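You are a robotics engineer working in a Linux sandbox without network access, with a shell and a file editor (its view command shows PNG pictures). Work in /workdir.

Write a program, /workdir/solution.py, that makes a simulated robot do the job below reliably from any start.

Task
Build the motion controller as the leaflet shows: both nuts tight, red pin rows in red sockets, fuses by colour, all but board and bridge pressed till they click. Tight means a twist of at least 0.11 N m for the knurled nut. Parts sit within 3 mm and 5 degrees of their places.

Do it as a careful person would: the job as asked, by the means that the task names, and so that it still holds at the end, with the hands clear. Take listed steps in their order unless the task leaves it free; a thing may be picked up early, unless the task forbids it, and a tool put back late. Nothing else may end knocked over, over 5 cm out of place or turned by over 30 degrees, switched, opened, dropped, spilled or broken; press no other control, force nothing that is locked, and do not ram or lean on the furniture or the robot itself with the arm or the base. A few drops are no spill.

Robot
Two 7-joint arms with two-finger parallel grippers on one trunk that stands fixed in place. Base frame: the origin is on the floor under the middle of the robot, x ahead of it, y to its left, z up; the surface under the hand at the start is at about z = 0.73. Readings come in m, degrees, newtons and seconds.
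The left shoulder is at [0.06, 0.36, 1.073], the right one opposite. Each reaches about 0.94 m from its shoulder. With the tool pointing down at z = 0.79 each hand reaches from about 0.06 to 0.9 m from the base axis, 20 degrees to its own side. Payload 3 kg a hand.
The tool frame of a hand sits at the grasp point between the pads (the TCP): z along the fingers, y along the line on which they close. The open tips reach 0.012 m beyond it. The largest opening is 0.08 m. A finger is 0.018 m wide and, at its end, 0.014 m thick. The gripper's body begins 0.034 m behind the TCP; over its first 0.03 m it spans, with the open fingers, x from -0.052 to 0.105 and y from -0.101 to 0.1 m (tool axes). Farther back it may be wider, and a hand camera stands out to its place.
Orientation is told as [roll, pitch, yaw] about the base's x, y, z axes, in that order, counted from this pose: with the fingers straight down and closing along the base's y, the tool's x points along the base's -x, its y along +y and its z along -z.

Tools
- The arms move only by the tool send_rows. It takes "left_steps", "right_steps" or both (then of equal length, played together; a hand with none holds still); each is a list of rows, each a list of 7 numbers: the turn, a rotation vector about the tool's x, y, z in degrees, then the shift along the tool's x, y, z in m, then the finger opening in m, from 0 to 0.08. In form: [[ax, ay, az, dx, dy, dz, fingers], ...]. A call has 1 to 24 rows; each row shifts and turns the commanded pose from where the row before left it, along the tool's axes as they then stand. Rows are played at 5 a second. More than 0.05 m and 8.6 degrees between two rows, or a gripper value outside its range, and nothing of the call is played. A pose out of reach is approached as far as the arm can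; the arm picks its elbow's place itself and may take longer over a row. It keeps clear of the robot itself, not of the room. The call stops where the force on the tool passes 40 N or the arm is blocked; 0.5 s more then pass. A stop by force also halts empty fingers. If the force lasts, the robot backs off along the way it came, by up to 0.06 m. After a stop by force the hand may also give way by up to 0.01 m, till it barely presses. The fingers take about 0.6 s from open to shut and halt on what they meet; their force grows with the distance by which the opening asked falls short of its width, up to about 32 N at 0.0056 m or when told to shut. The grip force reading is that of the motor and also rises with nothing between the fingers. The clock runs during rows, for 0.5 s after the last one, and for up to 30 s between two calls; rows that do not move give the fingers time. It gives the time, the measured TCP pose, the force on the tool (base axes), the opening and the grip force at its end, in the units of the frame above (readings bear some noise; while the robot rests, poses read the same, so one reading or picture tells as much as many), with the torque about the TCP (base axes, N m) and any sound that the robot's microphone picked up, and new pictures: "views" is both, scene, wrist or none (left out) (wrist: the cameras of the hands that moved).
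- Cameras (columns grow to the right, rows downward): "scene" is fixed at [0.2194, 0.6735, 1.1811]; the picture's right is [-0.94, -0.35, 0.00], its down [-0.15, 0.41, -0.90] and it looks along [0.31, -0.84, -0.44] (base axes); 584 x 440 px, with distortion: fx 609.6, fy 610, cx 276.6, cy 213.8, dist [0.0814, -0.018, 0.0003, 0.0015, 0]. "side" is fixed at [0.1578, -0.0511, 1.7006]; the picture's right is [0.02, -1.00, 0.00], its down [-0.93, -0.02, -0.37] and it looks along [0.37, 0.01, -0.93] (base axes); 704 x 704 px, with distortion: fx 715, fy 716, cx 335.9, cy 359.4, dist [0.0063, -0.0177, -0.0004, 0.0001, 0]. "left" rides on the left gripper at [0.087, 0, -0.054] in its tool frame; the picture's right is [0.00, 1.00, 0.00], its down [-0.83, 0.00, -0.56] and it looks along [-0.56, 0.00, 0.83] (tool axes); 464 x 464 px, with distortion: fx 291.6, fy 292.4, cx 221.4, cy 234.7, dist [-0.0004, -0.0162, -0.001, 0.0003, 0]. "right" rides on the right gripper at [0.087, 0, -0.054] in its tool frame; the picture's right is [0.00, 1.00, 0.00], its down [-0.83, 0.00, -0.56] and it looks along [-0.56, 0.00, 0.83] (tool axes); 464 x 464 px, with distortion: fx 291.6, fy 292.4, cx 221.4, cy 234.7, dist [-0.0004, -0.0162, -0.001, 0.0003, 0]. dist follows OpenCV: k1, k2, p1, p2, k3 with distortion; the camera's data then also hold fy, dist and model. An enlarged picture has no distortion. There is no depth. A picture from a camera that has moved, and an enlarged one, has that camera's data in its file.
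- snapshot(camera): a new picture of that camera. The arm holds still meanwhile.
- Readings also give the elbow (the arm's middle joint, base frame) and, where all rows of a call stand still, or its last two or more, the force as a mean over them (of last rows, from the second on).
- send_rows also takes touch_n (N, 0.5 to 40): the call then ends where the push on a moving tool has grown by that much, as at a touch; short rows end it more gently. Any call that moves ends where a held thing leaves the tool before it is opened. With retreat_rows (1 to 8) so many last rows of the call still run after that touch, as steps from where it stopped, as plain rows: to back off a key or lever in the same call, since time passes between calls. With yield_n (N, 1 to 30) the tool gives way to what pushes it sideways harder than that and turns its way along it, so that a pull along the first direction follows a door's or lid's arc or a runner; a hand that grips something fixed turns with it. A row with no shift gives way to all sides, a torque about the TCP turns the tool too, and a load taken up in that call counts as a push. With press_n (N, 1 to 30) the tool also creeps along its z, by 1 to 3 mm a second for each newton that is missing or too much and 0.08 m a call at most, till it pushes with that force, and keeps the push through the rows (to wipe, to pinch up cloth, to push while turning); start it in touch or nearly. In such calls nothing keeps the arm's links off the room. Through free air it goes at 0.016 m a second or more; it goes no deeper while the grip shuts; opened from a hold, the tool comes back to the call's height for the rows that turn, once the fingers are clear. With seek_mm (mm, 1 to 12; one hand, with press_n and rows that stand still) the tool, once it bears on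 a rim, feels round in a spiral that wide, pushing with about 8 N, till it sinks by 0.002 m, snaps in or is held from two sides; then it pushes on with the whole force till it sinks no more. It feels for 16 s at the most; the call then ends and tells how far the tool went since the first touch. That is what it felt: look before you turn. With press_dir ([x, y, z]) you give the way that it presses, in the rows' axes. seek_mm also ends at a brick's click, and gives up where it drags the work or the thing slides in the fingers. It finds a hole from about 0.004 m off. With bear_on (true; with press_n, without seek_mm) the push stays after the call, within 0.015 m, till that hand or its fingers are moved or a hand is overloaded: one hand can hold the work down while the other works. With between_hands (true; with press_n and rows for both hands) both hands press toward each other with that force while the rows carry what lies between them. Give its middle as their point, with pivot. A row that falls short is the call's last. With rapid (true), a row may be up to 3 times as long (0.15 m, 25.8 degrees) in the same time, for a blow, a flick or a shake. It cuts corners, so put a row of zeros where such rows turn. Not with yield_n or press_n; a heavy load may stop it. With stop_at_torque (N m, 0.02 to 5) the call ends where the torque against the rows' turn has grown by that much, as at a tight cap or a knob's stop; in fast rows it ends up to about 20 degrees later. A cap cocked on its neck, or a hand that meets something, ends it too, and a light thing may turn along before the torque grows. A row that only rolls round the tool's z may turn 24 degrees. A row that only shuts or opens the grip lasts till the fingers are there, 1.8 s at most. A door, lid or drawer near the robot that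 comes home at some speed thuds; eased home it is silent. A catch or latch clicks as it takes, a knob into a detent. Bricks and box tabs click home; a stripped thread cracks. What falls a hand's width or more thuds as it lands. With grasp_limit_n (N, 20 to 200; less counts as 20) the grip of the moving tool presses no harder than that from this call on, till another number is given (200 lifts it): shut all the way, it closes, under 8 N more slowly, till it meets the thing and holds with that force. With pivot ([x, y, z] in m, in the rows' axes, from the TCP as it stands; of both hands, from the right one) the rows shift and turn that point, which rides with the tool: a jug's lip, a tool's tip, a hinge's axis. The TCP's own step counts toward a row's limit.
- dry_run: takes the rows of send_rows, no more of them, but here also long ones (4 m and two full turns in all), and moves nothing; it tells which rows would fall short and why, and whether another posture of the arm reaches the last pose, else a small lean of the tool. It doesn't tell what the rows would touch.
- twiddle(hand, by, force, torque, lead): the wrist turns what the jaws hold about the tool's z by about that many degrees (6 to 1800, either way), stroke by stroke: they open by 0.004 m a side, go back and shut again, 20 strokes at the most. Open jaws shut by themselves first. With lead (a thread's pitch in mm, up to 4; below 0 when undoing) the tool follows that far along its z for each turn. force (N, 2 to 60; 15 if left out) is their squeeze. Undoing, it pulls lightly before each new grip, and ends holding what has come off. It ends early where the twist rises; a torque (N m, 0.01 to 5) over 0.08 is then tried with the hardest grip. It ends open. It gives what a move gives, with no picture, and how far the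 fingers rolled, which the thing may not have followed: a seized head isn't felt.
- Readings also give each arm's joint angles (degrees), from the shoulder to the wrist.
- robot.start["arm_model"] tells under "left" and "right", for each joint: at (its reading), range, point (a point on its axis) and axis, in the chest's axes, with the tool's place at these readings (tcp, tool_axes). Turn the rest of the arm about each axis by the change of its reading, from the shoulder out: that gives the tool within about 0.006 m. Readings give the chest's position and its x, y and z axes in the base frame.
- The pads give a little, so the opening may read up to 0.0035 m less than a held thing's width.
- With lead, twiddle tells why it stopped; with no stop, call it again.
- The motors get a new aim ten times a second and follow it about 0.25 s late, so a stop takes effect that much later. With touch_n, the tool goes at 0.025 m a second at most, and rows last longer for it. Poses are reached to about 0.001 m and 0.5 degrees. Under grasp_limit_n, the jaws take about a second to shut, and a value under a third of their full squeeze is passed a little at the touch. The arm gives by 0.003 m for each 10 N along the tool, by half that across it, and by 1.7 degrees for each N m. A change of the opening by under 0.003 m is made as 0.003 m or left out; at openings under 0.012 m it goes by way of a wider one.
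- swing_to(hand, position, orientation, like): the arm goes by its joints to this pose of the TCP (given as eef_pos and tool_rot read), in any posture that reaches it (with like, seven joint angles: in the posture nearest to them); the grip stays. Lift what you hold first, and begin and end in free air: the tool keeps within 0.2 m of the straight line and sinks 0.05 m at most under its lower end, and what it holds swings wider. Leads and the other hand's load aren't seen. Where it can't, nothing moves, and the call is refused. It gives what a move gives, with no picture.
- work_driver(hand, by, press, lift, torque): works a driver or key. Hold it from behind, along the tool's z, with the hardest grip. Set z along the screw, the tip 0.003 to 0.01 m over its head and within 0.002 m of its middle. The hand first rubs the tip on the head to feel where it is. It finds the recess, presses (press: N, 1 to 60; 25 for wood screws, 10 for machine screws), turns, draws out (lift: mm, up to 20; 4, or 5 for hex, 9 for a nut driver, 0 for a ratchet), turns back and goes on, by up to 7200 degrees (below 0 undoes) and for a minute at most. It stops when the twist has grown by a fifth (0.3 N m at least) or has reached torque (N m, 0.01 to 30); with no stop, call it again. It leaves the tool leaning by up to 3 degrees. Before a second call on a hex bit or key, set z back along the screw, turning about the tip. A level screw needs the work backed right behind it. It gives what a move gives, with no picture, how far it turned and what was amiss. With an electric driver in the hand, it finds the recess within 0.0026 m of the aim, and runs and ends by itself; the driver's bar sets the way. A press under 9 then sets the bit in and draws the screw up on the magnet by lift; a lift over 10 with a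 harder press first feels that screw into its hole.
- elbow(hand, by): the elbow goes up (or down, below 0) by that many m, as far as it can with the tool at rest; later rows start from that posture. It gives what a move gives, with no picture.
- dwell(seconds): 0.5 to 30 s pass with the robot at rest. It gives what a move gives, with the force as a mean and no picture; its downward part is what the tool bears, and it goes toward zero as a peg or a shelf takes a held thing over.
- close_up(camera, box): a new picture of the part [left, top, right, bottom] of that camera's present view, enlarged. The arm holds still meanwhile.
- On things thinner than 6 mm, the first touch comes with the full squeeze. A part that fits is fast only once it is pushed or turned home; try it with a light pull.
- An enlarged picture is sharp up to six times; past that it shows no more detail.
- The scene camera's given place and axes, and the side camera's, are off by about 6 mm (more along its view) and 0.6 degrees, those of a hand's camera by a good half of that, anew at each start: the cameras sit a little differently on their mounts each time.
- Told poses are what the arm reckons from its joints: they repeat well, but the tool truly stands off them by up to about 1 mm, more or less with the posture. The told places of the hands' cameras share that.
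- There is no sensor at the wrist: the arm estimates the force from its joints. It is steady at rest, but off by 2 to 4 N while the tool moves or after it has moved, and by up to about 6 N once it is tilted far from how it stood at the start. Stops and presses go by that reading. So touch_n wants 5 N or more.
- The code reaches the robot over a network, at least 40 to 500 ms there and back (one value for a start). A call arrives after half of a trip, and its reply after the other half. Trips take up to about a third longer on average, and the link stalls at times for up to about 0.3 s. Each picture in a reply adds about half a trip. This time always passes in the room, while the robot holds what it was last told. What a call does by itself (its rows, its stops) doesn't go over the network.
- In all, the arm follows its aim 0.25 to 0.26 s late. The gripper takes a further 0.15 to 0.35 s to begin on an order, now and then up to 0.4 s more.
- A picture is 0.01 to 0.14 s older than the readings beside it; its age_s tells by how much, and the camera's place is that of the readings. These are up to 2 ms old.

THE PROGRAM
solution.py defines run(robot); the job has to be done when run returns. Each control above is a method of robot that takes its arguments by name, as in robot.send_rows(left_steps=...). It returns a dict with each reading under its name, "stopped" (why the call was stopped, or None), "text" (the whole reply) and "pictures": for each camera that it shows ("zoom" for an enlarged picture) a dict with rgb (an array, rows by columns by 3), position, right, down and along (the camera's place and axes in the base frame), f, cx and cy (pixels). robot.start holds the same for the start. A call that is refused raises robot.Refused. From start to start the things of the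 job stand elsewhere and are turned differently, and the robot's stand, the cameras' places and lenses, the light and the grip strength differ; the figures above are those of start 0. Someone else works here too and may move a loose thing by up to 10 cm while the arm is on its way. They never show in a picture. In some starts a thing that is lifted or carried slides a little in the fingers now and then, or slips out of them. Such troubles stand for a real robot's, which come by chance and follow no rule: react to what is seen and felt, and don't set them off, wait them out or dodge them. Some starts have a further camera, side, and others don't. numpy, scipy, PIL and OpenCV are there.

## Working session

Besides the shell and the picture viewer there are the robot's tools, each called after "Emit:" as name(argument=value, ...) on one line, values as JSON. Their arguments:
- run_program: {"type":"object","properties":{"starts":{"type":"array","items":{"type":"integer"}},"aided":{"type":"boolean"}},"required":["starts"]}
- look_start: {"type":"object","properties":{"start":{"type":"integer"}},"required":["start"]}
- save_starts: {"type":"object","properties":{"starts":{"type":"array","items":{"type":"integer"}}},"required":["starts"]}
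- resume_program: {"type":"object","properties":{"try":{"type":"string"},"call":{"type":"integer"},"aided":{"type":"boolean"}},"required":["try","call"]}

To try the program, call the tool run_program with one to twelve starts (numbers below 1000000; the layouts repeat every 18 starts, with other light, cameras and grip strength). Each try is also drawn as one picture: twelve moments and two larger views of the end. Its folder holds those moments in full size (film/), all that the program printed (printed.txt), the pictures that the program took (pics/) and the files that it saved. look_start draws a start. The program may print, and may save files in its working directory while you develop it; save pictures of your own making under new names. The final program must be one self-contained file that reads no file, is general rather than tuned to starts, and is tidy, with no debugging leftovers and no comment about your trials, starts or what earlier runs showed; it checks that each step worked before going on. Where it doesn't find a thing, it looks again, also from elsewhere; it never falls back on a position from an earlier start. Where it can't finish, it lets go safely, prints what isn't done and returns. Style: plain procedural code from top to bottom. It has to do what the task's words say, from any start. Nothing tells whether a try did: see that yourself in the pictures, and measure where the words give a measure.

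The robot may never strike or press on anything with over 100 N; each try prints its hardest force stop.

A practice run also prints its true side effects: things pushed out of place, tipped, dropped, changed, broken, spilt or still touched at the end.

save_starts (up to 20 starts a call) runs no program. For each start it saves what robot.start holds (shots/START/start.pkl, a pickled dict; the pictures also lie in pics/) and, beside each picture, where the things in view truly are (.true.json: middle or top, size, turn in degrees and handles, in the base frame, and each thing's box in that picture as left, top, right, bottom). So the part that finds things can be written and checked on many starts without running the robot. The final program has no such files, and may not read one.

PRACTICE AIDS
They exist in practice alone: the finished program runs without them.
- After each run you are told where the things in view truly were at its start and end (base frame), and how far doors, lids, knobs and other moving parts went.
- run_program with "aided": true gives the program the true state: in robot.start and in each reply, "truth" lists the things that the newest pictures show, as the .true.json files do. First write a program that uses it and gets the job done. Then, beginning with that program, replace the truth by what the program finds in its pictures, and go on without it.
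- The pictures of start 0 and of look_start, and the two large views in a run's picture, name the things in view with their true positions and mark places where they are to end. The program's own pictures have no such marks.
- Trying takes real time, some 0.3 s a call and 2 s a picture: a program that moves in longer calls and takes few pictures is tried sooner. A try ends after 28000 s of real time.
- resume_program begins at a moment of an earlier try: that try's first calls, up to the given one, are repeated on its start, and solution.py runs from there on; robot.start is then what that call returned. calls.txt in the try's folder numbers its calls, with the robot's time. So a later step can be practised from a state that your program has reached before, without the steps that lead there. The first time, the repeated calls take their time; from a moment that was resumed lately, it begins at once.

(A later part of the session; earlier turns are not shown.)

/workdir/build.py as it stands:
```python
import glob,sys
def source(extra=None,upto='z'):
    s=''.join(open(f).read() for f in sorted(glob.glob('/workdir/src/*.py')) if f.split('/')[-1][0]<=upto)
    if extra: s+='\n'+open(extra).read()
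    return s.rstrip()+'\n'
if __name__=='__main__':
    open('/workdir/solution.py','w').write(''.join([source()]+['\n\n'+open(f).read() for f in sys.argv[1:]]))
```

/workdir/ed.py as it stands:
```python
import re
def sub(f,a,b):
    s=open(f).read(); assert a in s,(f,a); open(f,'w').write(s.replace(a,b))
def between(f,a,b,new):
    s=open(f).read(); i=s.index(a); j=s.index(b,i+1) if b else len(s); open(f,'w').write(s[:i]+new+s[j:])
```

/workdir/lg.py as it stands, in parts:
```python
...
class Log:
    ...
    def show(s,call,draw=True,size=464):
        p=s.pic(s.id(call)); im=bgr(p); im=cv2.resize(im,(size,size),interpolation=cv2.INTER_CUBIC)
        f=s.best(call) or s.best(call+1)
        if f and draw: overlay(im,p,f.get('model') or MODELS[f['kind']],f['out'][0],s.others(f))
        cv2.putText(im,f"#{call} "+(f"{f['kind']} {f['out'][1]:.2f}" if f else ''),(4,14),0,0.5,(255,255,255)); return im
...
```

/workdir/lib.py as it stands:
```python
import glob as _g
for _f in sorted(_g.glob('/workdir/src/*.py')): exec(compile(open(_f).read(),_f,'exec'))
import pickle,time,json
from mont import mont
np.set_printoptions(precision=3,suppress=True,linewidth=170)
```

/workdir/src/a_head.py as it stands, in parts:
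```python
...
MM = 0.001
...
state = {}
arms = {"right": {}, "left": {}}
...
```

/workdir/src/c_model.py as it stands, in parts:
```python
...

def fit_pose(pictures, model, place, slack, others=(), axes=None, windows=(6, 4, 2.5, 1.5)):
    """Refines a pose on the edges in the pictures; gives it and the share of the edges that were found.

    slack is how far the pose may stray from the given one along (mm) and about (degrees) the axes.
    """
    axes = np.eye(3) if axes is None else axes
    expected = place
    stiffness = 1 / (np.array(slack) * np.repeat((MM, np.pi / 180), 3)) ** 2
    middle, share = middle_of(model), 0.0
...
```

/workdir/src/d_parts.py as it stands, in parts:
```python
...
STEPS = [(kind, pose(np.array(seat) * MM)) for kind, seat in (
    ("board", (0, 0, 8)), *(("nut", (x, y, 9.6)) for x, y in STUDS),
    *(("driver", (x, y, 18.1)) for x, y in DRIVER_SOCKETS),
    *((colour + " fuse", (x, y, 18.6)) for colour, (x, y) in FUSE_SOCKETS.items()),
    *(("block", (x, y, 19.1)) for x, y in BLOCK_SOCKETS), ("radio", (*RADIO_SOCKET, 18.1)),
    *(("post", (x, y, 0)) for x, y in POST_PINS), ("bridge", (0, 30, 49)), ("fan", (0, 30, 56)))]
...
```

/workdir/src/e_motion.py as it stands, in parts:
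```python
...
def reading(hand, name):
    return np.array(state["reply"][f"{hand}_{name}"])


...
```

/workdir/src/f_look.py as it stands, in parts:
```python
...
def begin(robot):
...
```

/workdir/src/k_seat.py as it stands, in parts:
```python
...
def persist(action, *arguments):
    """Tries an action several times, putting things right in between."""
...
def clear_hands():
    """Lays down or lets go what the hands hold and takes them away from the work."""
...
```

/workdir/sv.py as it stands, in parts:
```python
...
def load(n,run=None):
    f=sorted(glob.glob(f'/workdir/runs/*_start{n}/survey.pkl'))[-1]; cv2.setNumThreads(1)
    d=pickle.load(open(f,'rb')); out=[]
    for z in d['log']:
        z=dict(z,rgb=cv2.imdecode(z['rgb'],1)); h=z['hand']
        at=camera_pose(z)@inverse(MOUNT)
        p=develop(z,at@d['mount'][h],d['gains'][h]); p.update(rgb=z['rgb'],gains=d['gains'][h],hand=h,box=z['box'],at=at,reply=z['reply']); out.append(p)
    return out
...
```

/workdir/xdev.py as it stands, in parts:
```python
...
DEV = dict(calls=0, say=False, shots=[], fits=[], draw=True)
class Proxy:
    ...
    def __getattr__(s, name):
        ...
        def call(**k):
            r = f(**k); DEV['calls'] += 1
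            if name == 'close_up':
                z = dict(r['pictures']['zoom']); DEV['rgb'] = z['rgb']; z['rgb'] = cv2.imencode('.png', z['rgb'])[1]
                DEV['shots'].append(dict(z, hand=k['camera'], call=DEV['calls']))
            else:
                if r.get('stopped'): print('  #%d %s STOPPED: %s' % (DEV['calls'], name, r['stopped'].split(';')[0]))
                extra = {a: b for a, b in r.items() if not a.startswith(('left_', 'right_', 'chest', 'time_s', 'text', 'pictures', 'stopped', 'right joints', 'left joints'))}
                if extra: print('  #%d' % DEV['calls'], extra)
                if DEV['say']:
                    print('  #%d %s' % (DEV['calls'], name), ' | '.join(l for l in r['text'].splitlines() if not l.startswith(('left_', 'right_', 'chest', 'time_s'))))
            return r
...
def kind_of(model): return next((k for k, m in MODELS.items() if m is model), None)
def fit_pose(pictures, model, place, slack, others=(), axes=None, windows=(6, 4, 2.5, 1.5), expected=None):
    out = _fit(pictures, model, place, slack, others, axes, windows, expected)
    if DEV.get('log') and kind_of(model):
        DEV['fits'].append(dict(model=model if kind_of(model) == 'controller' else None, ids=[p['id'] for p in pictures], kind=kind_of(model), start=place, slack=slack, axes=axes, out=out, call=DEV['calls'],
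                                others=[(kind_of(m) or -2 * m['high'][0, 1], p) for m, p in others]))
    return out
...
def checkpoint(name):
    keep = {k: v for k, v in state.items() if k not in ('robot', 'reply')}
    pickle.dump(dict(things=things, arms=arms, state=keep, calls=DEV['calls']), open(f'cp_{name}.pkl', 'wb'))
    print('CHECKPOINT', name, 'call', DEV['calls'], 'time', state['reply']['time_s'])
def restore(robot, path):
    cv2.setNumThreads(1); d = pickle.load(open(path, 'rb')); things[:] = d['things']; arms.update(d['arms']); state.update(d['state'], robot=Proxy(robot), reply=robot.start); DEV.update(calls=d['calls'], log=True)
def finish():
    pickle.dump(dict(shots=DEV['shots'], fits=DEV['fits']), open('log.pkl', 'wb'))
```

```bash
cd /workdir && cat src/h_plan.py
```

```text
# ---------------------------------------------------------------------------------------------
# Grips, and plans that take a part from where it lies to its seat
# ---------------------------------------------------------------------------------------------

# Grips from above in which a part can be seated: closing axis, width, middle, height of the fingertips.
TOP_GRIPS = {"board": [("y", 15.9, 2.5, -3, 12.5), ("x", 18.9, 2.5, -3, 12.5)], "nut": [("y", 17.8, 0, 0, 6.5)],
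             "driver": [("y", 14.85, 0, 0, 8)], "block": [("y", 13, 0, 0, 7)], "post": [("y", 14.4, 0, 0, 30)],
             "radio": [("x", 23.4, 0, 0, 1.5), ("y", 12.9, 0, 0, 5.6)], "bridge": [("y", 48.2, 0, 0, 1.2), ("x", 47.1, 0, 0, 7.8)],
             "fan": [("y", 40, 0, 0, 8)], **dict.fromkeys(FUSES, [("y", 5.5, 0, 0, 7.5)])}
# Boxes by whose opposite faces a part can be held in other ways: corners and closing axes.
HOLDS = {"driver": [((-7.85, -10.2, 0), (7.85, 10.2, 5.1), "xy"), ((-4.8, -7.4, 6.5), (4.8, 7.4, 17.5), "xy"),
                    ((-6.4, -1, -6), (6.4, 1, 17.5), "z")],
         "block": [((-8.5, -6.5, 0), (8.5, 6.5, 15), "xy"), ((-6.8, -3.3, -8), (6.8, 3.3, 15), "z")],
         "radio": [((-11.7, -7.65, 0), (11.7, 7.65, 5.1), "xy")],
         "post": [((-2, -7.2, 0), (2, 7.2, 49), "y")], "fan": [((-20, -20, 0), (20, 20, 20), "xyz")],
         "nut": [((-2, -8.9, 4), (2, 8.9, 14), "y"), ((-2, -6.4, 0), (2, 6.4, 4), "y")], "board": [], "bridge": [],
         **dict.fromkeys(FUSES, [((-9.2, -2.3, 0), (9.2, 2.3, 11), "xy"), ((-7, -0.8, -6.5), (7, 0.8, 13), "z")])}
ACROSS = {"x": turn("z", 90) @ FINGERS_DOWN, "y": FINGERS_DOWN, "z": turn("x", 90) @ FINGERS_DOWN}
HALF_TURN = turn("z", 180)
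PICK_PLAY, SEAT_PLAY, NARROWEST = 8 * MM, 4 * MM, 12.5 * MM
BACK, LIFT = 0.05, 0.04
MEETING_POINTS = ((0.42, 0.0, 0.9), (0.46, 0.1, 0.9), (0.46, -0.08, 0.94))


def opened(grip, play):
    return max(grip["width"] + play, NARROWEST)


def top_grips(kind):
    """The grips in which a part can be seated. A grip's pose is that of the tool in the part's frame."""
    grips = []
    for rank, (axis, width, x, y, tip) in enumerate(TOP_GRIPS[kind]):
        for lean in (0,) if kind == "nut" else (0, 15, -15, 30, -30):
            height = tip + 6 * np.cos(np.radians(lean)) + 7.5 * abs(np.sin(np.radians(lean)))
            place = pose(np.array([x, y, height]) * MM) @ ACROSS[axis] @ turn("y", lean) @ shift(z=-6 * MM)
            grips += [dict(pose=place @ side, width=width * MM, cost=0.3 * rank + abs(lean) / 10)
                      for side in (np.eye(4), HALF_TURN)[:1 if kind in SYMMETRY else 2]]
    return grips


def alike(kind, grip):
    """The grips that can't be told from this one once the part is in the hand."""
    return [dict(grip, pose=twin @ grip["pose"]) for twin in twins(kind)]


def side_grips(kind, place, around, top=np.inf):
    """Any grips for a part at this pose, with the fingertips on it no higher than top."""
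    grips = []
    model = MODELS[kind]
    own = BULK[kind] if kind in ("nut", "post") else np.vstack(
        [lump(low / MM, high / MM) for low, high in zip(model["low"], model["high"])])
    near = around[clearance(around[:, None], placed(place, BULK[kind]), 0.06) < 0.06]
    offsets = np.array([(x, 0, z) for x in np.arange(-22, 22.1, 1) for z in np.arange(-22, 22.1, 1)]) * MM
    for (low, high, axes), twin in itertools.product(HOLDS[kind], twins(kind)[:1 + (len(twins(kind)) - 1) // 2]):
        low, high = np.array(low) * MM, np.array(high) * MM
        for axis, lean in itertools.product(axes, range(0, 360, 15)):
            frame = twin @ pose((low + high) / 2) @ ACROSS[axis] @ turn("y", lean)
            across, along = (place @ frame)[2, 1:3]
            if along > -0.55 or abs(across) > 0.45:
                continue
            sizes = np.where(np.arange(3) == "xyz".index(axis), 0, high - low)
            width = (high - low).sum() - sizes.sum()
            grid = np.stack(np.meshgrid(*[np.linspace(-0.45, 0.45, 8 if size else 1) * size for size in sizes]), -1)
            face = moved(inverse(frame) @ twin, grid.reshape(-1, 3) + (low + high) / 2) - offsets[:, None]
            touched = within(face[..., 0], -8 * MM, 8 * MM, MM) * within(face[..., 2], -6 * MM, 11 * MM, MM)
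            area = touched.mean(1) * sizes[sizes > 0].prod() / MM ** 2
            cost = 25 / (area + 0.1) + np.linalg.norm(offsets - (0, 0, -4 * MM), axis=1) / 0.04 + 2 * (1 + along)
            poses = np.tile(frame, (len(offsets), 1, 1))
            poses[:, :3, 3] = moved(frame, offsets)
            tips = corners_of(finger_lumps(width)[::3])
            fitting = (area > 10) & ((poses[:, :3, 3] + (tips @ frame[:3, :3].T).max(0))[:, 2] < top)
            fitting &= (place @ poses)[:, 2, 3] + (tips @ (place @ frame)[2, :3]).min() > state["table"] + 0.5 * MM
            order = np.nonzero(fitting)[0][np.argsort(cost[fitting])][:400]
            for poses_now, fingers, others in ((place @ poses, max(width + PICK_PLAY, NARROWEST), near),
                                               (poses, width + 1.2 * MM, own)):
                if len(order):
                    order = order[clearance(placed(poses_now[order], finger_lumps(fingers)), others, MM) > 0][:40]
            grips += [dict(pose=poses[best] @ side, width=width, cost=cost[best])
                      for best in order[:1] for side in (np.eye(4), HALF_TURN)]
    return grips


def surroundings(*skipped):
    """The obstacles, with a margin round all but the table and what lies flat on it."""
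    around = obstacles(*skipped)
    around[corners_of(around)[:, 2].reshape(-1, 8).max(1) > state["table"] + 4 * MM, 15] += 1.5 * MM
    around[0] = lump((0, -2000, 0), (2000, 2000, state["table"] / MM))
    return around


def line_of_sight(eye, point):
    way = point - eye
    axes = Rotation.align_vectors([way], [(0, 0, 1)])[0].as_matrix()
    return placed(pose(eye, axes), lump((0, 0, 20), (0, 0, np.linalg.norm(way) / MM - 8), 1))


def access(hand, tool, opening, around, ends):
    """How the arm can have its tool at this pose and go from there to each end: (cost, posture at the first end)."""
    paths = [[tool @ from_vector(share * to_vector(inverse(tool) @ end)) for share in (0.1, 0.25, 0.5, 0.75, 1)]
             for end in ends]
    lumps = placed(np.array(sum(paths, [tool])), tool_lumps(opening))
    if clearance(lumps, around, MM).min() <= 0:
        return None
    tightness = 1 - clearance(lumps, around[1:], 5 * MM).min() / (5 * MM)
    for angles, cost in list(zip(*good_postures(hand, tool, around)))[:3]:
        postures = [follow(hand, follow(hand, angles, path[2]), path[4]) for path in paths]
        if all(one is not None for one in postures):
            return max(cost, *strain(np.array(postures))) + tightness, postures[0]
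    return None


def way_to_pick(hand, kind, place, grip, around):
    """The cheapest way to take the part in a grip like this one; grips that have failed there cost more."""
    ways, room = [], np.vstack([around, PARKED_ARM[OTHER[hand]]])
    for one in alike(kind, grip) if grip.get("alike") else [grip]:
        tool = place @ one["pose"]
        rise = max(headroom(tool, tool_lumps(one["width"], kind, inverse(one["pose"])), around), LIFT)
        start = tool @ shift(z=rise / tool[2, 2])
        for out in (raised(tool, rise), raised(start, 0.01))[:1 if kind in LARGE or tool[2, 2] < -0.99 else 2]:
            found = access(hand, tool, opened(one, PICK_PLAY), room, [start, out])
            if found:
                sight = line_of_sight(moved(tool @ shift(z=-BACK), MOUNT[:3, 3]), centre_of(kind, place))
                doubts = int(clearance(sight, around[1:], MM) <= 0)
                doubts += sum(side == hand and is_near(tool, tried, 0.01, 20) for side, tried in state["tried"])
                ways.append(dict(hand=hand, grip=one, start=start, out=out, angles=found[1],
                                 cost=found[0] + one["cost"] + 3 * doubts))
                break
    return min(ways, key=lambda way: way["cost"], default=None)


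def way_to_seat(hand, kind, seat, grip, around):
    """The cheapest way to seat a part that is held in this grip, with the turn that it is to have there."""
    ways, room = [], np.vstack([around, PARKED_ARM[OTHER[hand]]])
    for twin in twins(kind):
        tool = seat @ twin @ grip["pose"]
        start = raised(tool, max(headroom(tool, tool_lumps(grip["width"], kind, inverse(grip["pose"])), around), LIFT))
        found = access(hand, tool, opened(grip, SEAT_PLAY), room, [start])
        if found:
            ways.append(dict(hand=hand, grip=grip, start=start, angles=found[1], cost=found[0], twin=twin))
    return min(ways, key=lambda way: way["cost"], default=None)


def ways_to_seat(thing, seat):
    around = surroundings(thing)
    ways = [way_to_seat(hand, thing["kind"], seat, grip, around) for hand in HANDS for grip in top_grips(thing["kind"])]
    return sorted(filter(None, ways), key=lambda way: way["cost"] + way["grip"]["cost"])


def direct_plan(kind, place, endings, around):
    """One hand picks the part and seats it."""
    plans = []
    for ending in endings if place[2, 2] > 0.7 else ():
        if plans and ending["cost"] + ending["grip"]["cost"] > min(plan["cost"] for plan in plans):
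            break
        pick = way_to_pick(ending["hand"], kind, place, dict(ending["grip"], alike=True), around)
        if pick:
            plans.append(dict(pick=pick, ending=ending, cost=pick["cost"] + ending["cost"]))
    return min(plans, key=lambda plan: plan["cost"], default=None)


def hands_clear(given, taken):
    """The least gap between two hands that hold a part in these grips, or come to them and leave them."""
    gaps = []
    for one, two in ((given, taken), (taken, given)):
        way = np.array([one["pose"] @ shift(z=-back) for back in (0, 0.01, 0.025, BACK)])
        moving, still = placed(way, hand_lumps(opened(one, PICK_PLAY))), placed(two["pose"], hand_lumps(two["width"]))
        gaps += [clearance(moving[:, :6], still[:6], 0.02).min() + 2 * MM, clearance(moving[:, 6:], still, 0.02).min()]
    return min(gaps)


def find_meeting(giver, given, taken, around):
    """A pose of the part in the air at which both hands can hold it, with their postures."""
    taker = OTHER[giver]
    ways = given["pose"][:3, 2], taken["pose"][:3, 2]
    up = unit(-ways[0] - ways[1]) if ways[0] @ ways[1] > -0.9999 else given["pose"][:3, 0]
    towards = unit(ways[1] - ways[0]) * (1 if giver == "left" else -1)
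    upright = pose(rotation=np.array([np.cross(towards, up), towards, up]))
    meetings = []
    for yaw, roll, pitch in sorted(itertools.product((0, 30, -30, 60, -60), (0, 20, -20), (0, -25, 25)),
                                   key=lambda turns: np.abs(turns).sum()):
        for point in MEETING_POINTS:
            place = pose(point) @ turn("z", yaw) @ turn("x", roll) @ turn("y", pitch) @ upright
            tools = place @ given["pose"], place @ taken["pose"]
            first = access(giver, tools[0], WIDEST / 2, around, [tools[0], tools[0] @ shift(z=-BACK)])
            if not first:
                continue
            both = np.vstack([around, arm_lumps(giver, first[1], np.zeros((0, 16)))])
            second = access(taker, tools[1], WIDEST / 2, both, [tools[1] @ shift(z=-BACK)])
            if second:
                over = clearance(placed(pose((*point[:2], 0)), lump((0, 0, 740), (0, 0, 850))), around[1:], 0.06)
                meetings.append(dict(place=place, angles={giver: first[1], taker: second[1]},
                                     cost=first[0] + second[0] + 1 - max(over, 0) / 0.06))
        if len(meetings) >= 12:
            break
    return min(meetings, key=lambda meeting: meeting["cost"], default=None)


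def passing_plan(kind, place, endings, around):
    """One hand picks the part and passes it to the other, which seats it."""
    grips = side_grips(kind, place, around, (TOP_GRIPS[kind][0][4] - 1.4) * MM)
    picks = [way_to_pick(hand, kind, place, grip, around) for grip in grips
             for hand in {OTHER[ending["hand"]] for ending in endings}]
    pairs = [(pick["cost"] + ending["cost"] + ending["grip"]["cost"], pick, ending, taken)
             for pick in filter(None, picks) for ending in endings if ending["hand"] != pick["hand"]
             for taken in alike(kind, ending["grip"])]
    plans = []
    for cost, pick, ending, taken in sorted(pairs, key=lambda pair: pair[0]):
        if plans and (len(plans) > 3 or cost + 2 > min(plan["cost"] for plan in plans)):
            break
        gap = hands_clear(pick["grip"], taken)
        meeting = gap > 3 * MM and find_meeting(pick["hand"], pick["grip"], taken, around)
        if meeting:
            plans.append(dict(pick=pick, ending=ending, taken=taken, meeting=meeting, cost=cost + meeting["cost"]))
    return min(plans, key=lambda plan: plan["cost"], default=None)


def best_plan(kind, place, endings, around):
    return (direct_plan(kind, place, endings, around)
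            or (passing_plan(kind, place, endings, around) if place[2, 2] < 0.9 else None))


def ways_to_lift(kind, place, around):
    """The ways in which either hand can take the part at all, the best first."""
    grips = [dict(grip, alike=True) for grip in top_grips(kind)] if place[2, 2] > 0.9 else []
    picks = [way_to_pick(hand, kind, place, grip, around) for grip in grips for hand in HANDS]
    if not any(picks):
        picks = [way_to_pick(hand, kind, place, grip, around) for grip in side_grips(kind, place, around) for hand in HANDS]
    return sorted(filter(None, picks), key=lambda pick: pick["cost"])


def free_spots(thing):
    """Points on the table, among the other things, where there is room for this one; the best first."""
    points = np.array([(x, y, state["table"] + 0.02) for x in np.arange(state["front"], 0.66, 0.02)
                       for y in np.arange(-0.3, 0.24, 0.02)])
    probes = np.tile(lump((0, 0, -15), (0, 0, 40)), (len(points), 1, 1))
    probes[:, 0, :3] += points
    room = clearance(probes, obstacles(thing)[1:], 0.2) - min(size_of(thing["kind"]) / 2, 0.045)
    cost = np.linalg.norm(points[:, :2] - (0.45, 0), axis=1) + 4 * np.maximum(0.035 + size_of(thing["kind"]) - room, 0)
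    spots = []
    for point in points[room > 0.012][np.argsort(cost[room > 0.012])]:
        if all(np.linalg.norm(point - spot) > 0.035 for spot in spots):
            spots.append(point)
    return spots


def release_pose(kind, lying, grip):
    """How a held part is let go to rest like this, with the tool not too flat; and how far it then sinks."""
    tilt = Rotation.align_vectors([(0, 0, -1)], [(lying @ grip["pose"])[:3, 2]])[0].as_rotvec()
    excess = max(np.linalg.norm(tilt) - np.radians(50), 0)
    release = resting(kind, (0, 0), from_vector(np.r_[0, 0, 0, unit(tilt) * excess]) @ lying)
    tips = corners_of(placed(release @ grip["pose"], finger_lumps(opened(grip, PICK_PLAY))))[:, 2].min()
    release = raised(release, max(state["table"] + 0.3 * MM - tips, 0))
    return release, centre_of(kind, release)[2] - centre_of(kind, resting(kind, (0, 0), lying))[2] + excess * 0.01


def ways_to_lay(thing, picks, lying, most=0.016):
    """Plans in which the part is taken in one of these ways and laid like this at a free spot, the best first."""
    kind, around = thing["kind"], surroundings(thing)
    drops = [(pick, *release_pose(kind, lying, pick["grip"])) for pick in picks]
    drops = sorted(((pick["cost"] + fall / (2 * MM), pick, release) for pick, release, fall in drops if fall < most),
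                   key=lambda drop: drop[0])
    plans = []
    for point in free_spots(thing)[:15] if drops else ():
        for yaw in range(0, 360, 45):
            there = shift(*point[:2]) @ turn("z", yaw)
            spot = there @ resting(kind, (0, 0), lying)
            if clearance(placed(spot, BULK[kind]), around[1:]) < 8 * MM:
                continue
            ways = [(cost, pick, way_to_pick(pick["hand"], kind, there @ release, dict(pick["grip"], alike=False), around),
                     there @ release) for cost, pick, release in drops[:4]]
            ways = [dict(pick=pick, drop=drop, release=release, spot=spot, cost=cost + drop["cost"])
                    for cost, pick, drop, release in ways if drop]
            plans += sorted(ways, key=lambda way: way["cost"])[:1]
        if len(plans) >= 12:
            break
    return sorted(plans, key=lambda plan: plan["cost"])


def ways_to_rest(kind, place):
    """The turns in which the part can rest, those nearest to this pose first."""
    ways = []
    for lying in sorted((way @ twin for way in WAYS_TO_LIE[kind] for twin in twins(kind)),
                        key=lambda way: -way[2, :3] @ place[2, :3]):
        if all(lying[2, :3] @ way[2, :3] < 0.8 for way in ways):
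            ways.append(lying)
    return ways


def moving_plan(thing, picks, endings, later):
    """One hand puts the part down at a spot from which there is a plan for it among the later obstacles."""
    for lying in ways_to_rest(thing["kind"], thing["pose"]):
        good = []
        for plan in ways_to_lay(thing, picks, lying):
            onward = best_plan(thing["kind"], plan["spot"], endings, later)
            if onward:
                good.append(dict(plan, cost=plan["cost"] + onward["cost"]))
            if len(good) >= 3:
                break
        if good:
            return min(good, key=lambda plan: plan["cost"])
    return None


def seat_of(step):
    return all_of("power supply")[0]["pose"] @ STEPS[step][1]


def last_step(kind):
    return max(step for step, (one, _) in enumerate(STEPS) if one == kind)


def loose_parts():
    return [thing for thing in things if thing["kind"] in TOP_GRIPS and not thing["seated"]]


def foreseen(thing, *skipped):
    """The obstacles as they will be when the last part of this kind has its turn."""
    step = last_step(thing["kind"])
    gone = [other for other in things if other["kind"] in TOP_GRIPS and last_step(other["kind"]) < step]
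    seated = [padded(placed(seat_of(earlier), BULK[STEPS[earlier][0]]), 1.5 * MM) for earlier in range(step)]
    return np.vstack([surroundings(thing, *gone, *skipped), *seated])


def blocker_of(thing):
    """The loose part that does most to keep the hands from this one."""
    lumps = placed(thing["pose"], BULK[thing["kind"]])
    gaps = [(clearance(lumps, placed(other["pose"], BULK[other["kind"]]), 0.12), other)
            for other in loose_parts() if other is not thing]
    near = [other for gap, other in sorted(gaps, key=lambda pair: pair[0] - 0.07 * (pair[1]["kind"] == "post"))
            if gap < 0.12]
    for other in near[:4]:
        if ways_to_lift(thing["kind"], thing["pose"], surroundings(thing, other)):
            return other
    return near[0] if near else None
```

```bash
cd /workdir && cat src/j_handle.py src/k_seat.py
```

```text
# ---------------------------------------------------------------------------------------------
# Picking parts up, passing them over and putting them down
# ---------------------------------------------------------------------------------------------

def is_holding(hand, width):
    gap = float(reading(hand, "finger_gap"))
    return max(width - 4.5 * MM, 1.2 * MM) < gap < width + 2 * MM


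def check_held(hand):
    """Measures the part in the hand, from the side too if it isn't seen as it was."""
    arm = arms[hand]
    kind = arm["thing"]["kind"]
    if not is_holding(hand, arm["width"]):
        raise Trouble(f"the {kind} has left the hand")
    if not measure_held(hand):
        raise Trouble(f"the {kind} is not seen in the hand")


def close_on(hand, thing, place, grip):
    """Shuts the fingers on a part."""
    arm = arms[hand]
    held = inverse(arm["at"]) @ place
    set_fingers(hand, 0)
    if not is_holding(hand, grip["width"]):
        set_fingers(hand, max(opened(grip, PICK_PLAY), float(reading(hand, "finger_gap")) + SEAT_PLAY))
        back_off(hand)
        raise Trouble(f"the fingers missed the {thing['kind']}")
    # The pads bring the part to their middle and square it up.
    error = to_vector(held @ grip["pose"]) * (1, 0, 1, 0, 1, 0)
    arm.update(thing=thing, held=from_vector(error) @ inverse(grip["pose"]), width=grip["width"])


def let_go(hand, play):
    arm = arms[hand]
    set_fingers(hand, max(opened(arm, play), float(reading(hand, "finger_gap")) + play))
    arm.update(thing=None, held=None)


def back_off(hand, distance=BACK):
    tool = arms[hand]["at"]
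    slide(hand, tool @ shift(z=-0.012), tool @ shift(z=-distance), step=0.015)


def nearest_twin(kind, place, expected):
    return min((place @ twin for twin in twins(kind)), key=lambda one: apart(one, expected)[1])


def pick(thing, way):
    """Takes the part off the table; says False if it lies otherwise than the plan supposed."""
    hand, grip, kind, planned = way["hand"], way["grip"], thing["kind"], thing["pose"]
    state["tried"].append((hand, planned @ grip["pose"]))
    swing(hand, way["start"], way["angles"])
    set_fingers(hand, opened(grip, PICK_PLAY))
    pictures = ()
    for back in (0.02, 0.0):
        place, pictures = measure_loose(hand, thing, pictures)
        if place is None:
            slide(hand, way["start"])
            find_again(thing)
            return False
        thing["pose"] = nearest_twin(kind, place, planned)
        tool = thing["pose"] @ grip["pose"]
        if not is_near(thing["pose"], planned, 0.006, 8):
            state["tried"].pop()
            slide(hand, way["start"])
            return False
        if back:
            slide(hand, tool @ shift(z=-back))
    slide(hand, tool, step=0.007, touch_n=8)
    thing["lost"] = True
    close_on(hand, thing, thing["pose"], grip)
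    thing["lost"] = False
    slide(hand, raised(tool, 0.008), tool @ inverse(planned @ grip["pose"]) @ way["out"], step=0.015)
    check_held(hand)
    return True


def put_down(plan):
    way = plan["drop"]
    hand = way["hand"]
    arm = arms[hand]
    thing = arm["thing"]
    swing(hand, way["out"], follow(hand, way["angles"], way["out"]))
    measure_held(hand)
    tool = plan["release"] @ inverse(arm["held"])
    if not is_near(tool, plan["release"] @ way["grip"]["pose"], 0.006, 10):
        tool = plan["release"] @ way["grip"]["pose"]
    slide(hand, raised(tool, 0.014), step=0.02, touch_n=8)
    slide(hand, raised(tool, -0.002), step=0.002, touch_n=5)
    let_go(hand, PICK_PLAY)
    thing["pose"] = plan["spot"]
    back_off(hand, np.linalg.norm((way["start"] - tool)[:3, 3]))


def pass_over(giver, taken, meeting):
    """The other hand takes the part out of the giver's fingers."""
    taker, thing = OTHER[giver], arms[giver]["thing"]
    kind = thing["kind"]
    swing(giver, meeting["place"] @ inverse(arms[giver]["held"]), meeting["angles"][giver])
    check_held(giver)
    if hands_clear(dict(pose=inverse(arms[giver]["held"]), width=arms[giver]["width"]), taken) < 1.5 * MM:
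        raise Trouble(f"the {kind} sits too deep in the fingers")
    set_fingers(taker, opened(taken, PICK_PLAY))
    swing(taker, thing["pose"] @ taken["pose"] @ shift(z=-BACK), meeting["angles"][taker])
    pictures = []
    for reach, back in ((0.008, 0.02), (0.003, 0.0)):
        pictures.append(look_at(taker, outline(kind, thing["pose"]), reach + 0.003))
        axes = arms[taker]["at"][:3, :3]
        place, score, _ = identify(pictures, thing, taker, [thing["pose"]], reach, (2, 2, 1.5, 1.5, 1.5, 1.5), axes,
                                   axes[:, 2])
        if score <= SURE:
            back_off(taker)
            raise Trouble(f"the {kind} is not seen in the other hand")
        thing["pose"] = place
        slide(taker, place @ taken["pose"] @ shift(z=-back), step=0.015 if back else 0.007, touch_n=None if back else 8)
    close_on(taker, thing, place, taken)
    let_go(giver, PICK_PLAY)
    back_off(giver)
    if kind in FUSES and is_holding(taker, taken["width"]):
        return look_across(taker)
    park(giver)
    check_held(taker)


def relocate(thing, depth=0):
    """Moves a part to where there is a plan for it; first moves what keeps the hands from it."""
    kind = thing["kind"]
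    for _ in range(4):
        picks = ways_to_lift(kind, thing["pose"], surroundings(thing))
        if not picks:
            blocker = blocker_of(thing)
            if blocker is None or depth > 1:
                break
            relocate(blocker, depth + 1)
            continue
        plan = moving_plan(thing, picks, ways_to_seat(thing, seat_of(last_step(kind))), foreseen(thing))
        if plan is None:
            break
        if pick(thing, plan["pick"]):
            return put_down(plan)
    thing["lost"] = True
    raise Trouble(f"the {kind} can't be moved")


def make_room():
    """Has a closer look at fuses by the rack, and moves the parts that the growing controller would hem in."""
    for thing in loose_parts():
        lumps = placed(thing["pose"], BULK[thing["kind"]])
        gaps = {kind: clearance(lumps, placed(all_of(kind)[0]["pose"], BULK[kind]), 0.2) for kind in ("rack", "power supply")}
        if thing["kind"] in FUSES and gaps["rack"] < 0.005:
            measure_anew(thing, thing["pose"])
        if gaps["power supply"] < 0.12:
            picks = ways_to_lift(thing["kind"], thing["pose"], foreseen(thing, *loose_parts()))
            if not any(way["cost"] < 6 for way in picks):
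                relocate(thing)


def recover():
    """Lays down what the hands still hold, and finds the parts that are astray."""
    for hand, arm in arms.items():
        thing = arm["thing"]
        if thing is None:
            continue
        kind, grip = thing["kind"], dict(pose=inverse(arm["held"]), width=arm["width"], cost=0)
        if reading(hand, "finger_gap") > 1.2 * MM:
            hanging = FINGERS_DOWN @ arm["held"]
            ways = sorted(ways_to_rest(kind, hanging), key=lambda lying: release_pose(kind, lying, grip)[1])
            plans = ways_to_lay(thing, [dict(hand=hand, grip=grip, cost=0)], ways[0], most=0.05)
            if not plans:
                raise Trouble(f"there is no room to lay the {kind} down")
            put_down(plans[0])
        else:
            thing["pose"] = resting(kind, arm["at"][:2, 3], WAYS_TO_LIE[kind][0])
            let_go(hand, PICK_PLAY)
        thing["lost"] = True
    for thing in things:
        if thing["lost"]:
            find_again(thing)


def fetch(step):
    """Gets a part for this step into a hand, in a grip in which it can be seated; gives the way to its seat."""
    kind = STEPS[step][0]
    for _ in range(8):
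        loose = [thing for thing in all_of(kind) if not thing["seated"]]
        endings = ways_to_seat(loose[0], seat_of(step))
        if not endings:
            raise Trouble(f"no hand reaches the seat of the {kind}")
        for thing in loose:
            plan = best_plan(kind, thing["pose"], endings, surroundings(thing))
            if plan:
                break
        else:
            relocate(loose[0])
            continue
        if pick(thing, plan["pick"]):
            if "meeting" in plan:
                pass_over(plan["pick"]["hand"], plan["taken"], plan["meeting"])
            return plan["ending"]
    raise Trouble(f"the {kind} could not be taken")


# ---------------------------------------------------------------------------------------------
# Seating parts
# ---------------------------------------------------------------------------------------------

# How far above its seat a part begins to meet what it is seated on, and how near it comes once it has entered (mm).
ENTRY = {"board": (12, 1.5), "nut": (10.4, 6.5), "driver": (6, 3.2), "block": (8, 3.5), "radio": (6, 3.2),
         "post": (12.3, 4.5), "bridge": (10.3, 1.8), "fan": (6, 3.2), **dict.fromkeys(FUSES, (6.5, 3.5))}
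NUT_HEIGHT = 4.1 * MM


def height_over(hand, tool):
    return arms[hand]["at"][2, 3] - tool[2, 3]


def push_down(hand, force, **options):
    arm = arms[hand]
    down = (arm["at"][:3, :3].T @ (0, 0, -1)).tolist()
    rows = {hand + "_steps": [[0.0] * 6 + [arm["opening"]]] * 6}
    settle(hand, state["robot"].send_rows(**rows, press_n=force, press_dir=down, **options))


def bring_over(step, way):
    """Brings the part in the hand just above its seat; gives the tool's pose once it is home, or None if in doubt."""
    hand = way["hand"]
    arm = arms[hand]
    entry = ENTRY[arm["thing"]["kind"]][0] * MM
    swing(hand, way["start"], way["angles"])
    before = arm["held"]
    for reach, height in ((0.006, entry + 0.006), (0.0, entry + 0.002)):
        check_held(hand)
        if not is_near(before, arm["held"], 0.002, 5):
            return None
        if not measure_controller(hand, seat_of(step), reach):
            find_controller()
            return None
        home = seat_of(step) @ way["twin"] @ inverse(arm["held"])
        slide(hand, raised(home, height), step=0.015 if reach else 0.003)
    return home


def enter(step, way):
    """Lowers the part into its seat, measuring again where it meets a rim; gives the tool's pose once it is home."""
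    hand = way["hand"]
    arm = arms[hand]
    kind = arm["thing"]["kind"]
    entry, entered = np.array(ENTRY[kind]) * MM
    for attempt in range(4):
        if attempt and kind not in LARGE:
            look_across(hand)
        grip = dict(pose=inverse(arm["held"]), width=arm["width"], cost=0)
        tool = seat_of(step) @ way["twin"] @ grip["pose"]
        if not is_near(raised(tool, way["start"][2, 3] - tool[2, 3]), way["start"], 0.008, 10):
            way = way_to_seat(hand, kind, seat_of(step), grip, surroundings())
            if way is None:
                break
        home = bring_over(step, way)
        if home is None:
            continue
        state["heard"] = ""
        slide(hand, raised(home, -0.002), step=0.002, touch_n=5)
        if attempt and height_over(hand, home) > entered:
            push_down(hand, 8, seek_mm=2.5)
        if height_over(hand, home) < entered and is_holding(hand, arm["width"]):
            return home
        slide(hand, raised(arm["at"], 0.02))
    raise Trouble(f"the {kind} does not go into its seat")


def has_clicked():
    return "snap" in state["heard"] or "click" in state["heard"]


def press_in_fingers(hand, home):
    """Presses the held part down with growing force, till it clicks or slides in the fingers."""
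    for force in (14, 21, 27):
        if not has_clicked() and height_over(hand, home) > -1.5 * MM:
            push_down(hand, force)


def press_on_top(hand, thing):
    """Presses a part that has been let go with the tips of the shut fingers, till it clicks."""
    top = moved(thing["pose"], (0, 0, MODELS[thing["kind"]]["high"][:, 2].max()))
    tool = pose(top, arms[hand]["at"][:3, :3]) @ shift(z=-11.5 * MM)
    slide(hand, raised(tool, 0.015))
    set_fingers(hand, 0)
    slide(hand, raised(tool, -0.002), step=0.002, touch_n=5)
    for force in (16, 23, 30):
        if not has_clicked():
            push_down(hand, force)
    slide(hand, raised(tool, 0.02))


def height_seen(hand, thing, slack):
    """How far above its seat the camera sees a part that has been let go; None if it isn't seen there."""
    picture = look_at(hand, outline(thing["kind"], thing["pose"]), 0.006)
    candidates = [raised(thing["pose"], height * MM) for height in (0, 1.5, 3, 4.5)]
    fits = [identify([picture], thing, hand, [place], 0, slack) for place in candidates]
    place, score, _ = max(fits, key=lambda fit: fit[2])
    return place[2, 3] - thing["pose"][2, 3] if score > SURE else None


def tighten(hand, thing, step, home):
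    """Turns the nut down its stud till the twist rises, and checks that it has come down."""
    arm = arms[hand]
    for degrees in (1000, 850, 500, 500, 500, 500, 500):
        level = raised(seat_of(step) @ top_grips("nut")[0]["pose"], NUT_HEIGHT)
        slide(hand, pose(level[:3, 3]) @ pose(rotation=min(
            ((level @ twin)[:3, :3] for twin in twins("nut")), key=lambda axes: -np.trace(axes.T @ arm["at"][:3, :3]))))
        reply = state["robot"].twiddle(hand=hand, by=degrees, force=15, lead=0.05, torque=0.2)
        settle(hand, reply)
        arm["opening"] = float(reading(hand, "finger_gap"))
        measure_controller(hand, seat_of(step), 0.004)
        thing["pose"] = seat_of(step)
        if "torque" in (reply["stopped"] or ""):
            height = height_seen(hand, thing, (0.2, 0.2, 3, 0.2, 0.2, 0.1))
            if height is None or height < 1.5 * MM:
                return
    raise Trouble("the nut does not get tight")


def seat_part(step, way):
    hand = way["hand"]
    arm = arms[hand]
    thing = arm["thing"]
    kind = thing["kind"]
    home = enter(step, way)
    if kind not in ("board", "bridge", "nut"):
        press_in_fingers(hand, home)
    let_go(hand, PICK_PLAY if kind == "nut" else SEAT_PLAY)
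    thing.update(pose=seat_of(step), lost=False)
    if kind == "nut":
        tighten(hand, thing, step, home)
    slide(hand, raised(arm["at"], 0.012), raised(arm["at"], 0.03), step=0.015)
    if kind in LARGE:
        height = height_seen(hand, thing, (0.5, 0.5, 3, 1, 1, 0.5))
        if height is None or height > 2 * MM:
            thing["lost"] = True
            raise Trouble(f"the {kind} does not lie on its seat")
    elif kind != "nut" and not has_clicked():
        press_on_top(hand, thing)
        if not has_clicked():
            thing["lost"] = True
            raise Trouble(f"the {kind} has not clicked")
    thing["seated"] = True


# ---------------------------------------------------------------------------------------------
# The job
# ---------------------------------------------------------------------------------------------

def carry_out(step):
    seat_part(step, fetch(step))


def persist(action, *arguments):
    """Tries an action several times, putting things right in between."""
    for attempt in range(6):
        try:
            recover()
            return action(*arguments)
        except Trouble as trouble:
            if attempt == 5:
                raise
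            print(f"Trying again: {trouble}.")


def clear_hands():
    """Lays down or lets go what the hands hold and takes them away from the work."""
    for thing in things:
        thing["lost"] = False
    for action, *arguments in ((recover,), (park, "right"), (park, "left")):
        try:
            action(*arguments)
        except Trouble as trouble:
            print(f"While clearing the hands: {trouble}.")


def run(robot):
    begin(robot)
    done = 0
    try:
        for action in (survey, find_controller, make_room):
            persist(action)
        for step in range(len(STEPS)):
            persist(carry_out, step)
            done += 1
        print("The motion controller is built.")
    except Trouble as trouble:
        print(f"Stopped: {trouble}. Not done: " + ", ".join(kind for kind, _ in STEPS[done:]) + ".")
    clear_hands()
```

```bash
cd /workdir && python3 - <<'E'
from ed import *
sub('xdev.py',"windows=(6, 4, 2.5, 1.5), expected=None):","windows=(6, 4, 2.5, 1.5)):")
sub('xdev.py',"others, axes, windows, expected)","others, axes, windows)")
E
cat > xrun.py <<'E'
import traceback
def _trace(name, show):
    f = globals()[name]
    def g(*a, **k):
        print('#%d t=%.0f cpu=%.0f %s %s' % (DEV['calls'], state['reply']['time_s'], time.process_time(), name, show(*a)), flush=True)
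        try: return f(*a, **k)
        except Trouble as t:
            print('#%d TROUBLE in %s: %s' % (DEV['calls'], name, t), flush=True); raise
    globals()[name] = g
def _where(t): return '%s at %s up %.2f' % (t['kind'], t['pose'][:3, 3].round(4).tolist(), t['pose'][2, 2])
_trace('pick', lambda t, w: _where(t) + ' %s cost %.1f w %.1f' % (w['hand'], w['cost'], w['grip']['width'] / MM))
_trace('put_down', lambda p: str(p['spot'][:3, 3].round(3).tolist()))
_trace('pass_over', lambda g, *a: g)
_trace('relocate', lambda t, *a: _where(t))
_trace('find_again', lambda t: _where(t))
_trace('measure_anew', lambda t, g: _where(t))
_trace('look_across', lambda h: h)
_trace('find_controller', lambda: '')
_trace('enter', lambda s, w: '%d %s %s' % (s, STEPS[s][0], w['hand']))
_trace('press_on_top', lambda h, t: t['kind'])
_trace('tighten', lambda *a: '')
_height_over = height_over
def height_over(hand, tool):
    h = _height_over(hand, tool); print('  #%d height %.1f off %s F %s gap %.1f' % (DEV['calls'], h / MM, ((arms[hand]['at'] - tool)[:2, 3] / MM).round(1), reading(hand, 'force').round(1), reading(hand, 'finger_gap') / MM)); return h
_height_seen = height_seen
def height_seen(*a):
    h = _height_seen(*a); print('  height seen', None if h is None else round(h / MM, 2)); return h

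def run(robot):
    first = -3
    if RESUME:
        restore(robot, RESUME[0]); first = RESUME[1]
    else:
        begin(Proxy(robot))
    DEV['log'] = True
    try:
        for step in range(first, min(LAST, len(STEPS))):
            if step < 0: persist((survey, find_controller, make_room)[step + 3])
            else: persist(carry_out, step)
            if step == -3: DEV['fits'].clear()
            checkpoint(str(step + 1))
        print("The motion controller is built.")
    except Trouble as trouble:
        print(f"Stopped: {trouble}.")
    except Exception:
        traceback.print_exc(file=sys.stdout); finish(); return
    finish()
    clear_hands()
E
cat > mk.sh <<'E'
#!/bin/bash
# mk.sh [RUN STEP [LAST]]: dev build
cd /workdir
if [ -n "$1" ] && [ "$1" != "-" ]; then
  d=$(ls -d runs/$1_*); echo "RESUME = ('/workdir/$d/cp_$2.pkl', $2); LAST = ${3:-99}" > xcfg.py
  echo $d; grep "CHECKPOINT $2 " $d/printed.txt
else echo "RESUME = None; LAST = ${3:-99}" > xcfg.py; fi
python3 build.py xdev.py xcfg.py xrun.py
E
chmod +x mk.sh; ./mk.sh; python3 -c "import solution"; ls runs; ls runs/020*; cat lg.py
```

```text
002_start0
003_start0
004_start0
005_start0
006_start0
007_start1
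007_start2
007_start3
008_start0
008_start1
008_start2
008_start3
009_start10
009_start4
009_start5
009_start6
009_start7
009_start8
009_start9
010_start11
010_start12
010_start13
010_start14
010_start15
010_start16
010_start17
010_start8
011_start0
012_start0
013_start0
014_start0
015_start0
016_start0
017_start0
018_start0
019_start0
020_start0
calls.txt
cp_done12.pkl
cp_done9.pkl
cp_over12.pkl
cp_over9.pkl
film
film.png
log.pkl
pics
printed.txt
solution.py
from lib import *
import sys
class Log:
    def __init__(s,run):
        f=glob.glob(f'/workdir/runs/{run}*/log.pkl'); assert len(f)==1,f
        d=pickle.load(open(f[0],'rb')); s.shots,s.fits=d['shots'],d['fits']
    def pic(s,i):
        z=s.shots[i]; z=dict(z,rgb=cv2.imdecode(z['rgb'],1)); p=develop(z,z['pose'],z['gains']); p.update(rgb=z['rgb'],gains=z['gains'],call=z['call']); return p
    def id(s,call): return [i for i,z in enumerate(s.shots) if z['call']==call][0]
    def others(s,f): return [(MODELS[k] if isinstance(k,str) else finger_pair(k),p) for k,p in f['others']]
    def best(s,call):
        F=[f for f in s.fits if f['call']==call]; return max(F,key=lambda f:f['out'][1]) if F else None
    def show(s,call,draw=True,size=464):
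        p=s.pic(s.id(call)); im=bgr(p); im=cv2.resize(im,(size,size),interpolation=cv2.INTER_CUBIC)
        f=s.best(call) or s.best(call+1)
        if f and draw: overlay(im,p,f.get('model') or MODELS[f['kind']],f['out'][0],s.others(f))
        cv2.putText(im,f"#{call} "+(f"{f['kind']} {f['out'][1]:.2f}" if f else ''),(4,14),0,0.5,(255,255,255)); return im
import glob
def bgr(p): return np.ascontiguousarray(np.clip((p['rgb']*p['gains'])[...,::-1],0,255).astype(np.uint8))
def overlay(im,p,model,place,others=(),col=(0,255,0)):
    e=visible_edges(p,model,place,list(others),5); k=len(im)/p['size']
    for u in project(p,moved(place,e['points'])): cv2.circle(im,tuple(np.int32(((u+.5)*k-.5)*16)),10,col,-1,cv2.LINE_AA,4)
    return im
if __name__=='__main__':
    L=Log(sys.argv[1]); ims=[L.show(abs(int(c)),int(c)>0) for c in sys.argv[2:]]
    mont(ims,'v/a.jpg',min(3,len(ims)) if len(ims)!=4 else 2,464)
```

```bash
cd /workdir && df -h . | tail -1; ls runs/020_start0/pics | head -8; du -sh runs/020_start0/* ; head -5 runs/020_start0/calls.txt | cut -c1-200; cat runs/020_start0/pics/$(ls runs/020_start0/pics | grep json | head -1); free -m
```

```text
/dev/vda        252G  2.1G   80G   3% /
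121_zoom.json
121_zoom.png
126_zoom.json
126_zoom.png
128_zoom.json
128_zoom.png
132_zoom.json
132_zoom.png
4.0K	runs/020_start0/calls.txt
44K	runs/020_start0/cp_done12.pkl
44K	runs/020_start0/cp_done9.pkl
44K	runs/020_start0/cp_over12.pkl
44K	runs/020_start0/cp_over9.pkl
2.6M	runs/020_start0/film
1.3M	runs/020_start0/film.png
8.6M	runs/020_start0/log.pkl
8.7M	runs/020_start0/pics
4.0K	runs/020_start0/printed.txt
92K	runs/020_start0/solution.py
1 1.0 s send_rows
2 1.8 s send_rows
3 3.8 s swing_to
4 5.1 s swing_to
5 5.2 s close_up
{"position": [0.5377, 0.0143, 0.8596], "right": [1.0, -0.0088, 0.0043], "down": [-0.0097, -0.8298, 0.5581], "along": [-0.0013, -0.5581, -0.8298], "f": 1037.5, "cx": 265.7, "cy": -78.9, "age_s": 0.054}               total        used        free      shared  buff/cache   available
Mem:            3984         361        3603          13         239        3622
Swap:              0           0           0
```

```bash
cd /workdir && python3 - <<'E'
import pickle,cv2,numpy as np
d=pickle.load(open('runs/020_start0/log.pkl','rb')); z=d['shots'][0]; print(z['call'])
a=cv2.imdecode(z['rgb'],1); b=cv2.imread('runs/020_start0/pics/%03d_zoom.png'%z['call'])[...,::-1]; print(np.abs(a.astype(int)-b).max())
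from ed import *
sub('xdev.py',"DEV['rgb'] = z['rgb']; z['rgb'] = cv2.imencode('.png', z['rgb'])[1]","del z['rgb']")
sub('xdev.py',"""open(f'cp_{name}.pkl', 'wb'))\n""","""open(f'cp_{name}.pkl', 'wb')); finish()\n""")
sub('lg.py',"s.shots,s.fits=d['shots'],d['fits']","s.shots,s.fits=d['shots'],d['fits']; s.dir=f[0][:-7]")
sub('lg.py',"rgb=cv2.imdecode(z['rgb'],1))","rgb=cv2.imread(s.dir+'pics/%03d_zoom.png'%z['call'])[...,::-1].copy())")
E
./mk.sh
```

```text
102
[ WARN:0@0.017] global loadsave.cpp:275 findDecoder imread_('runs/020_start0/pics/102_zoom.png'): can't open/read file: check file path/integrity
Traceback (most recent call last):
  File "<stdin>", line 3, in <module>
TypeError: 'NoneType' object is not subscriptable
```

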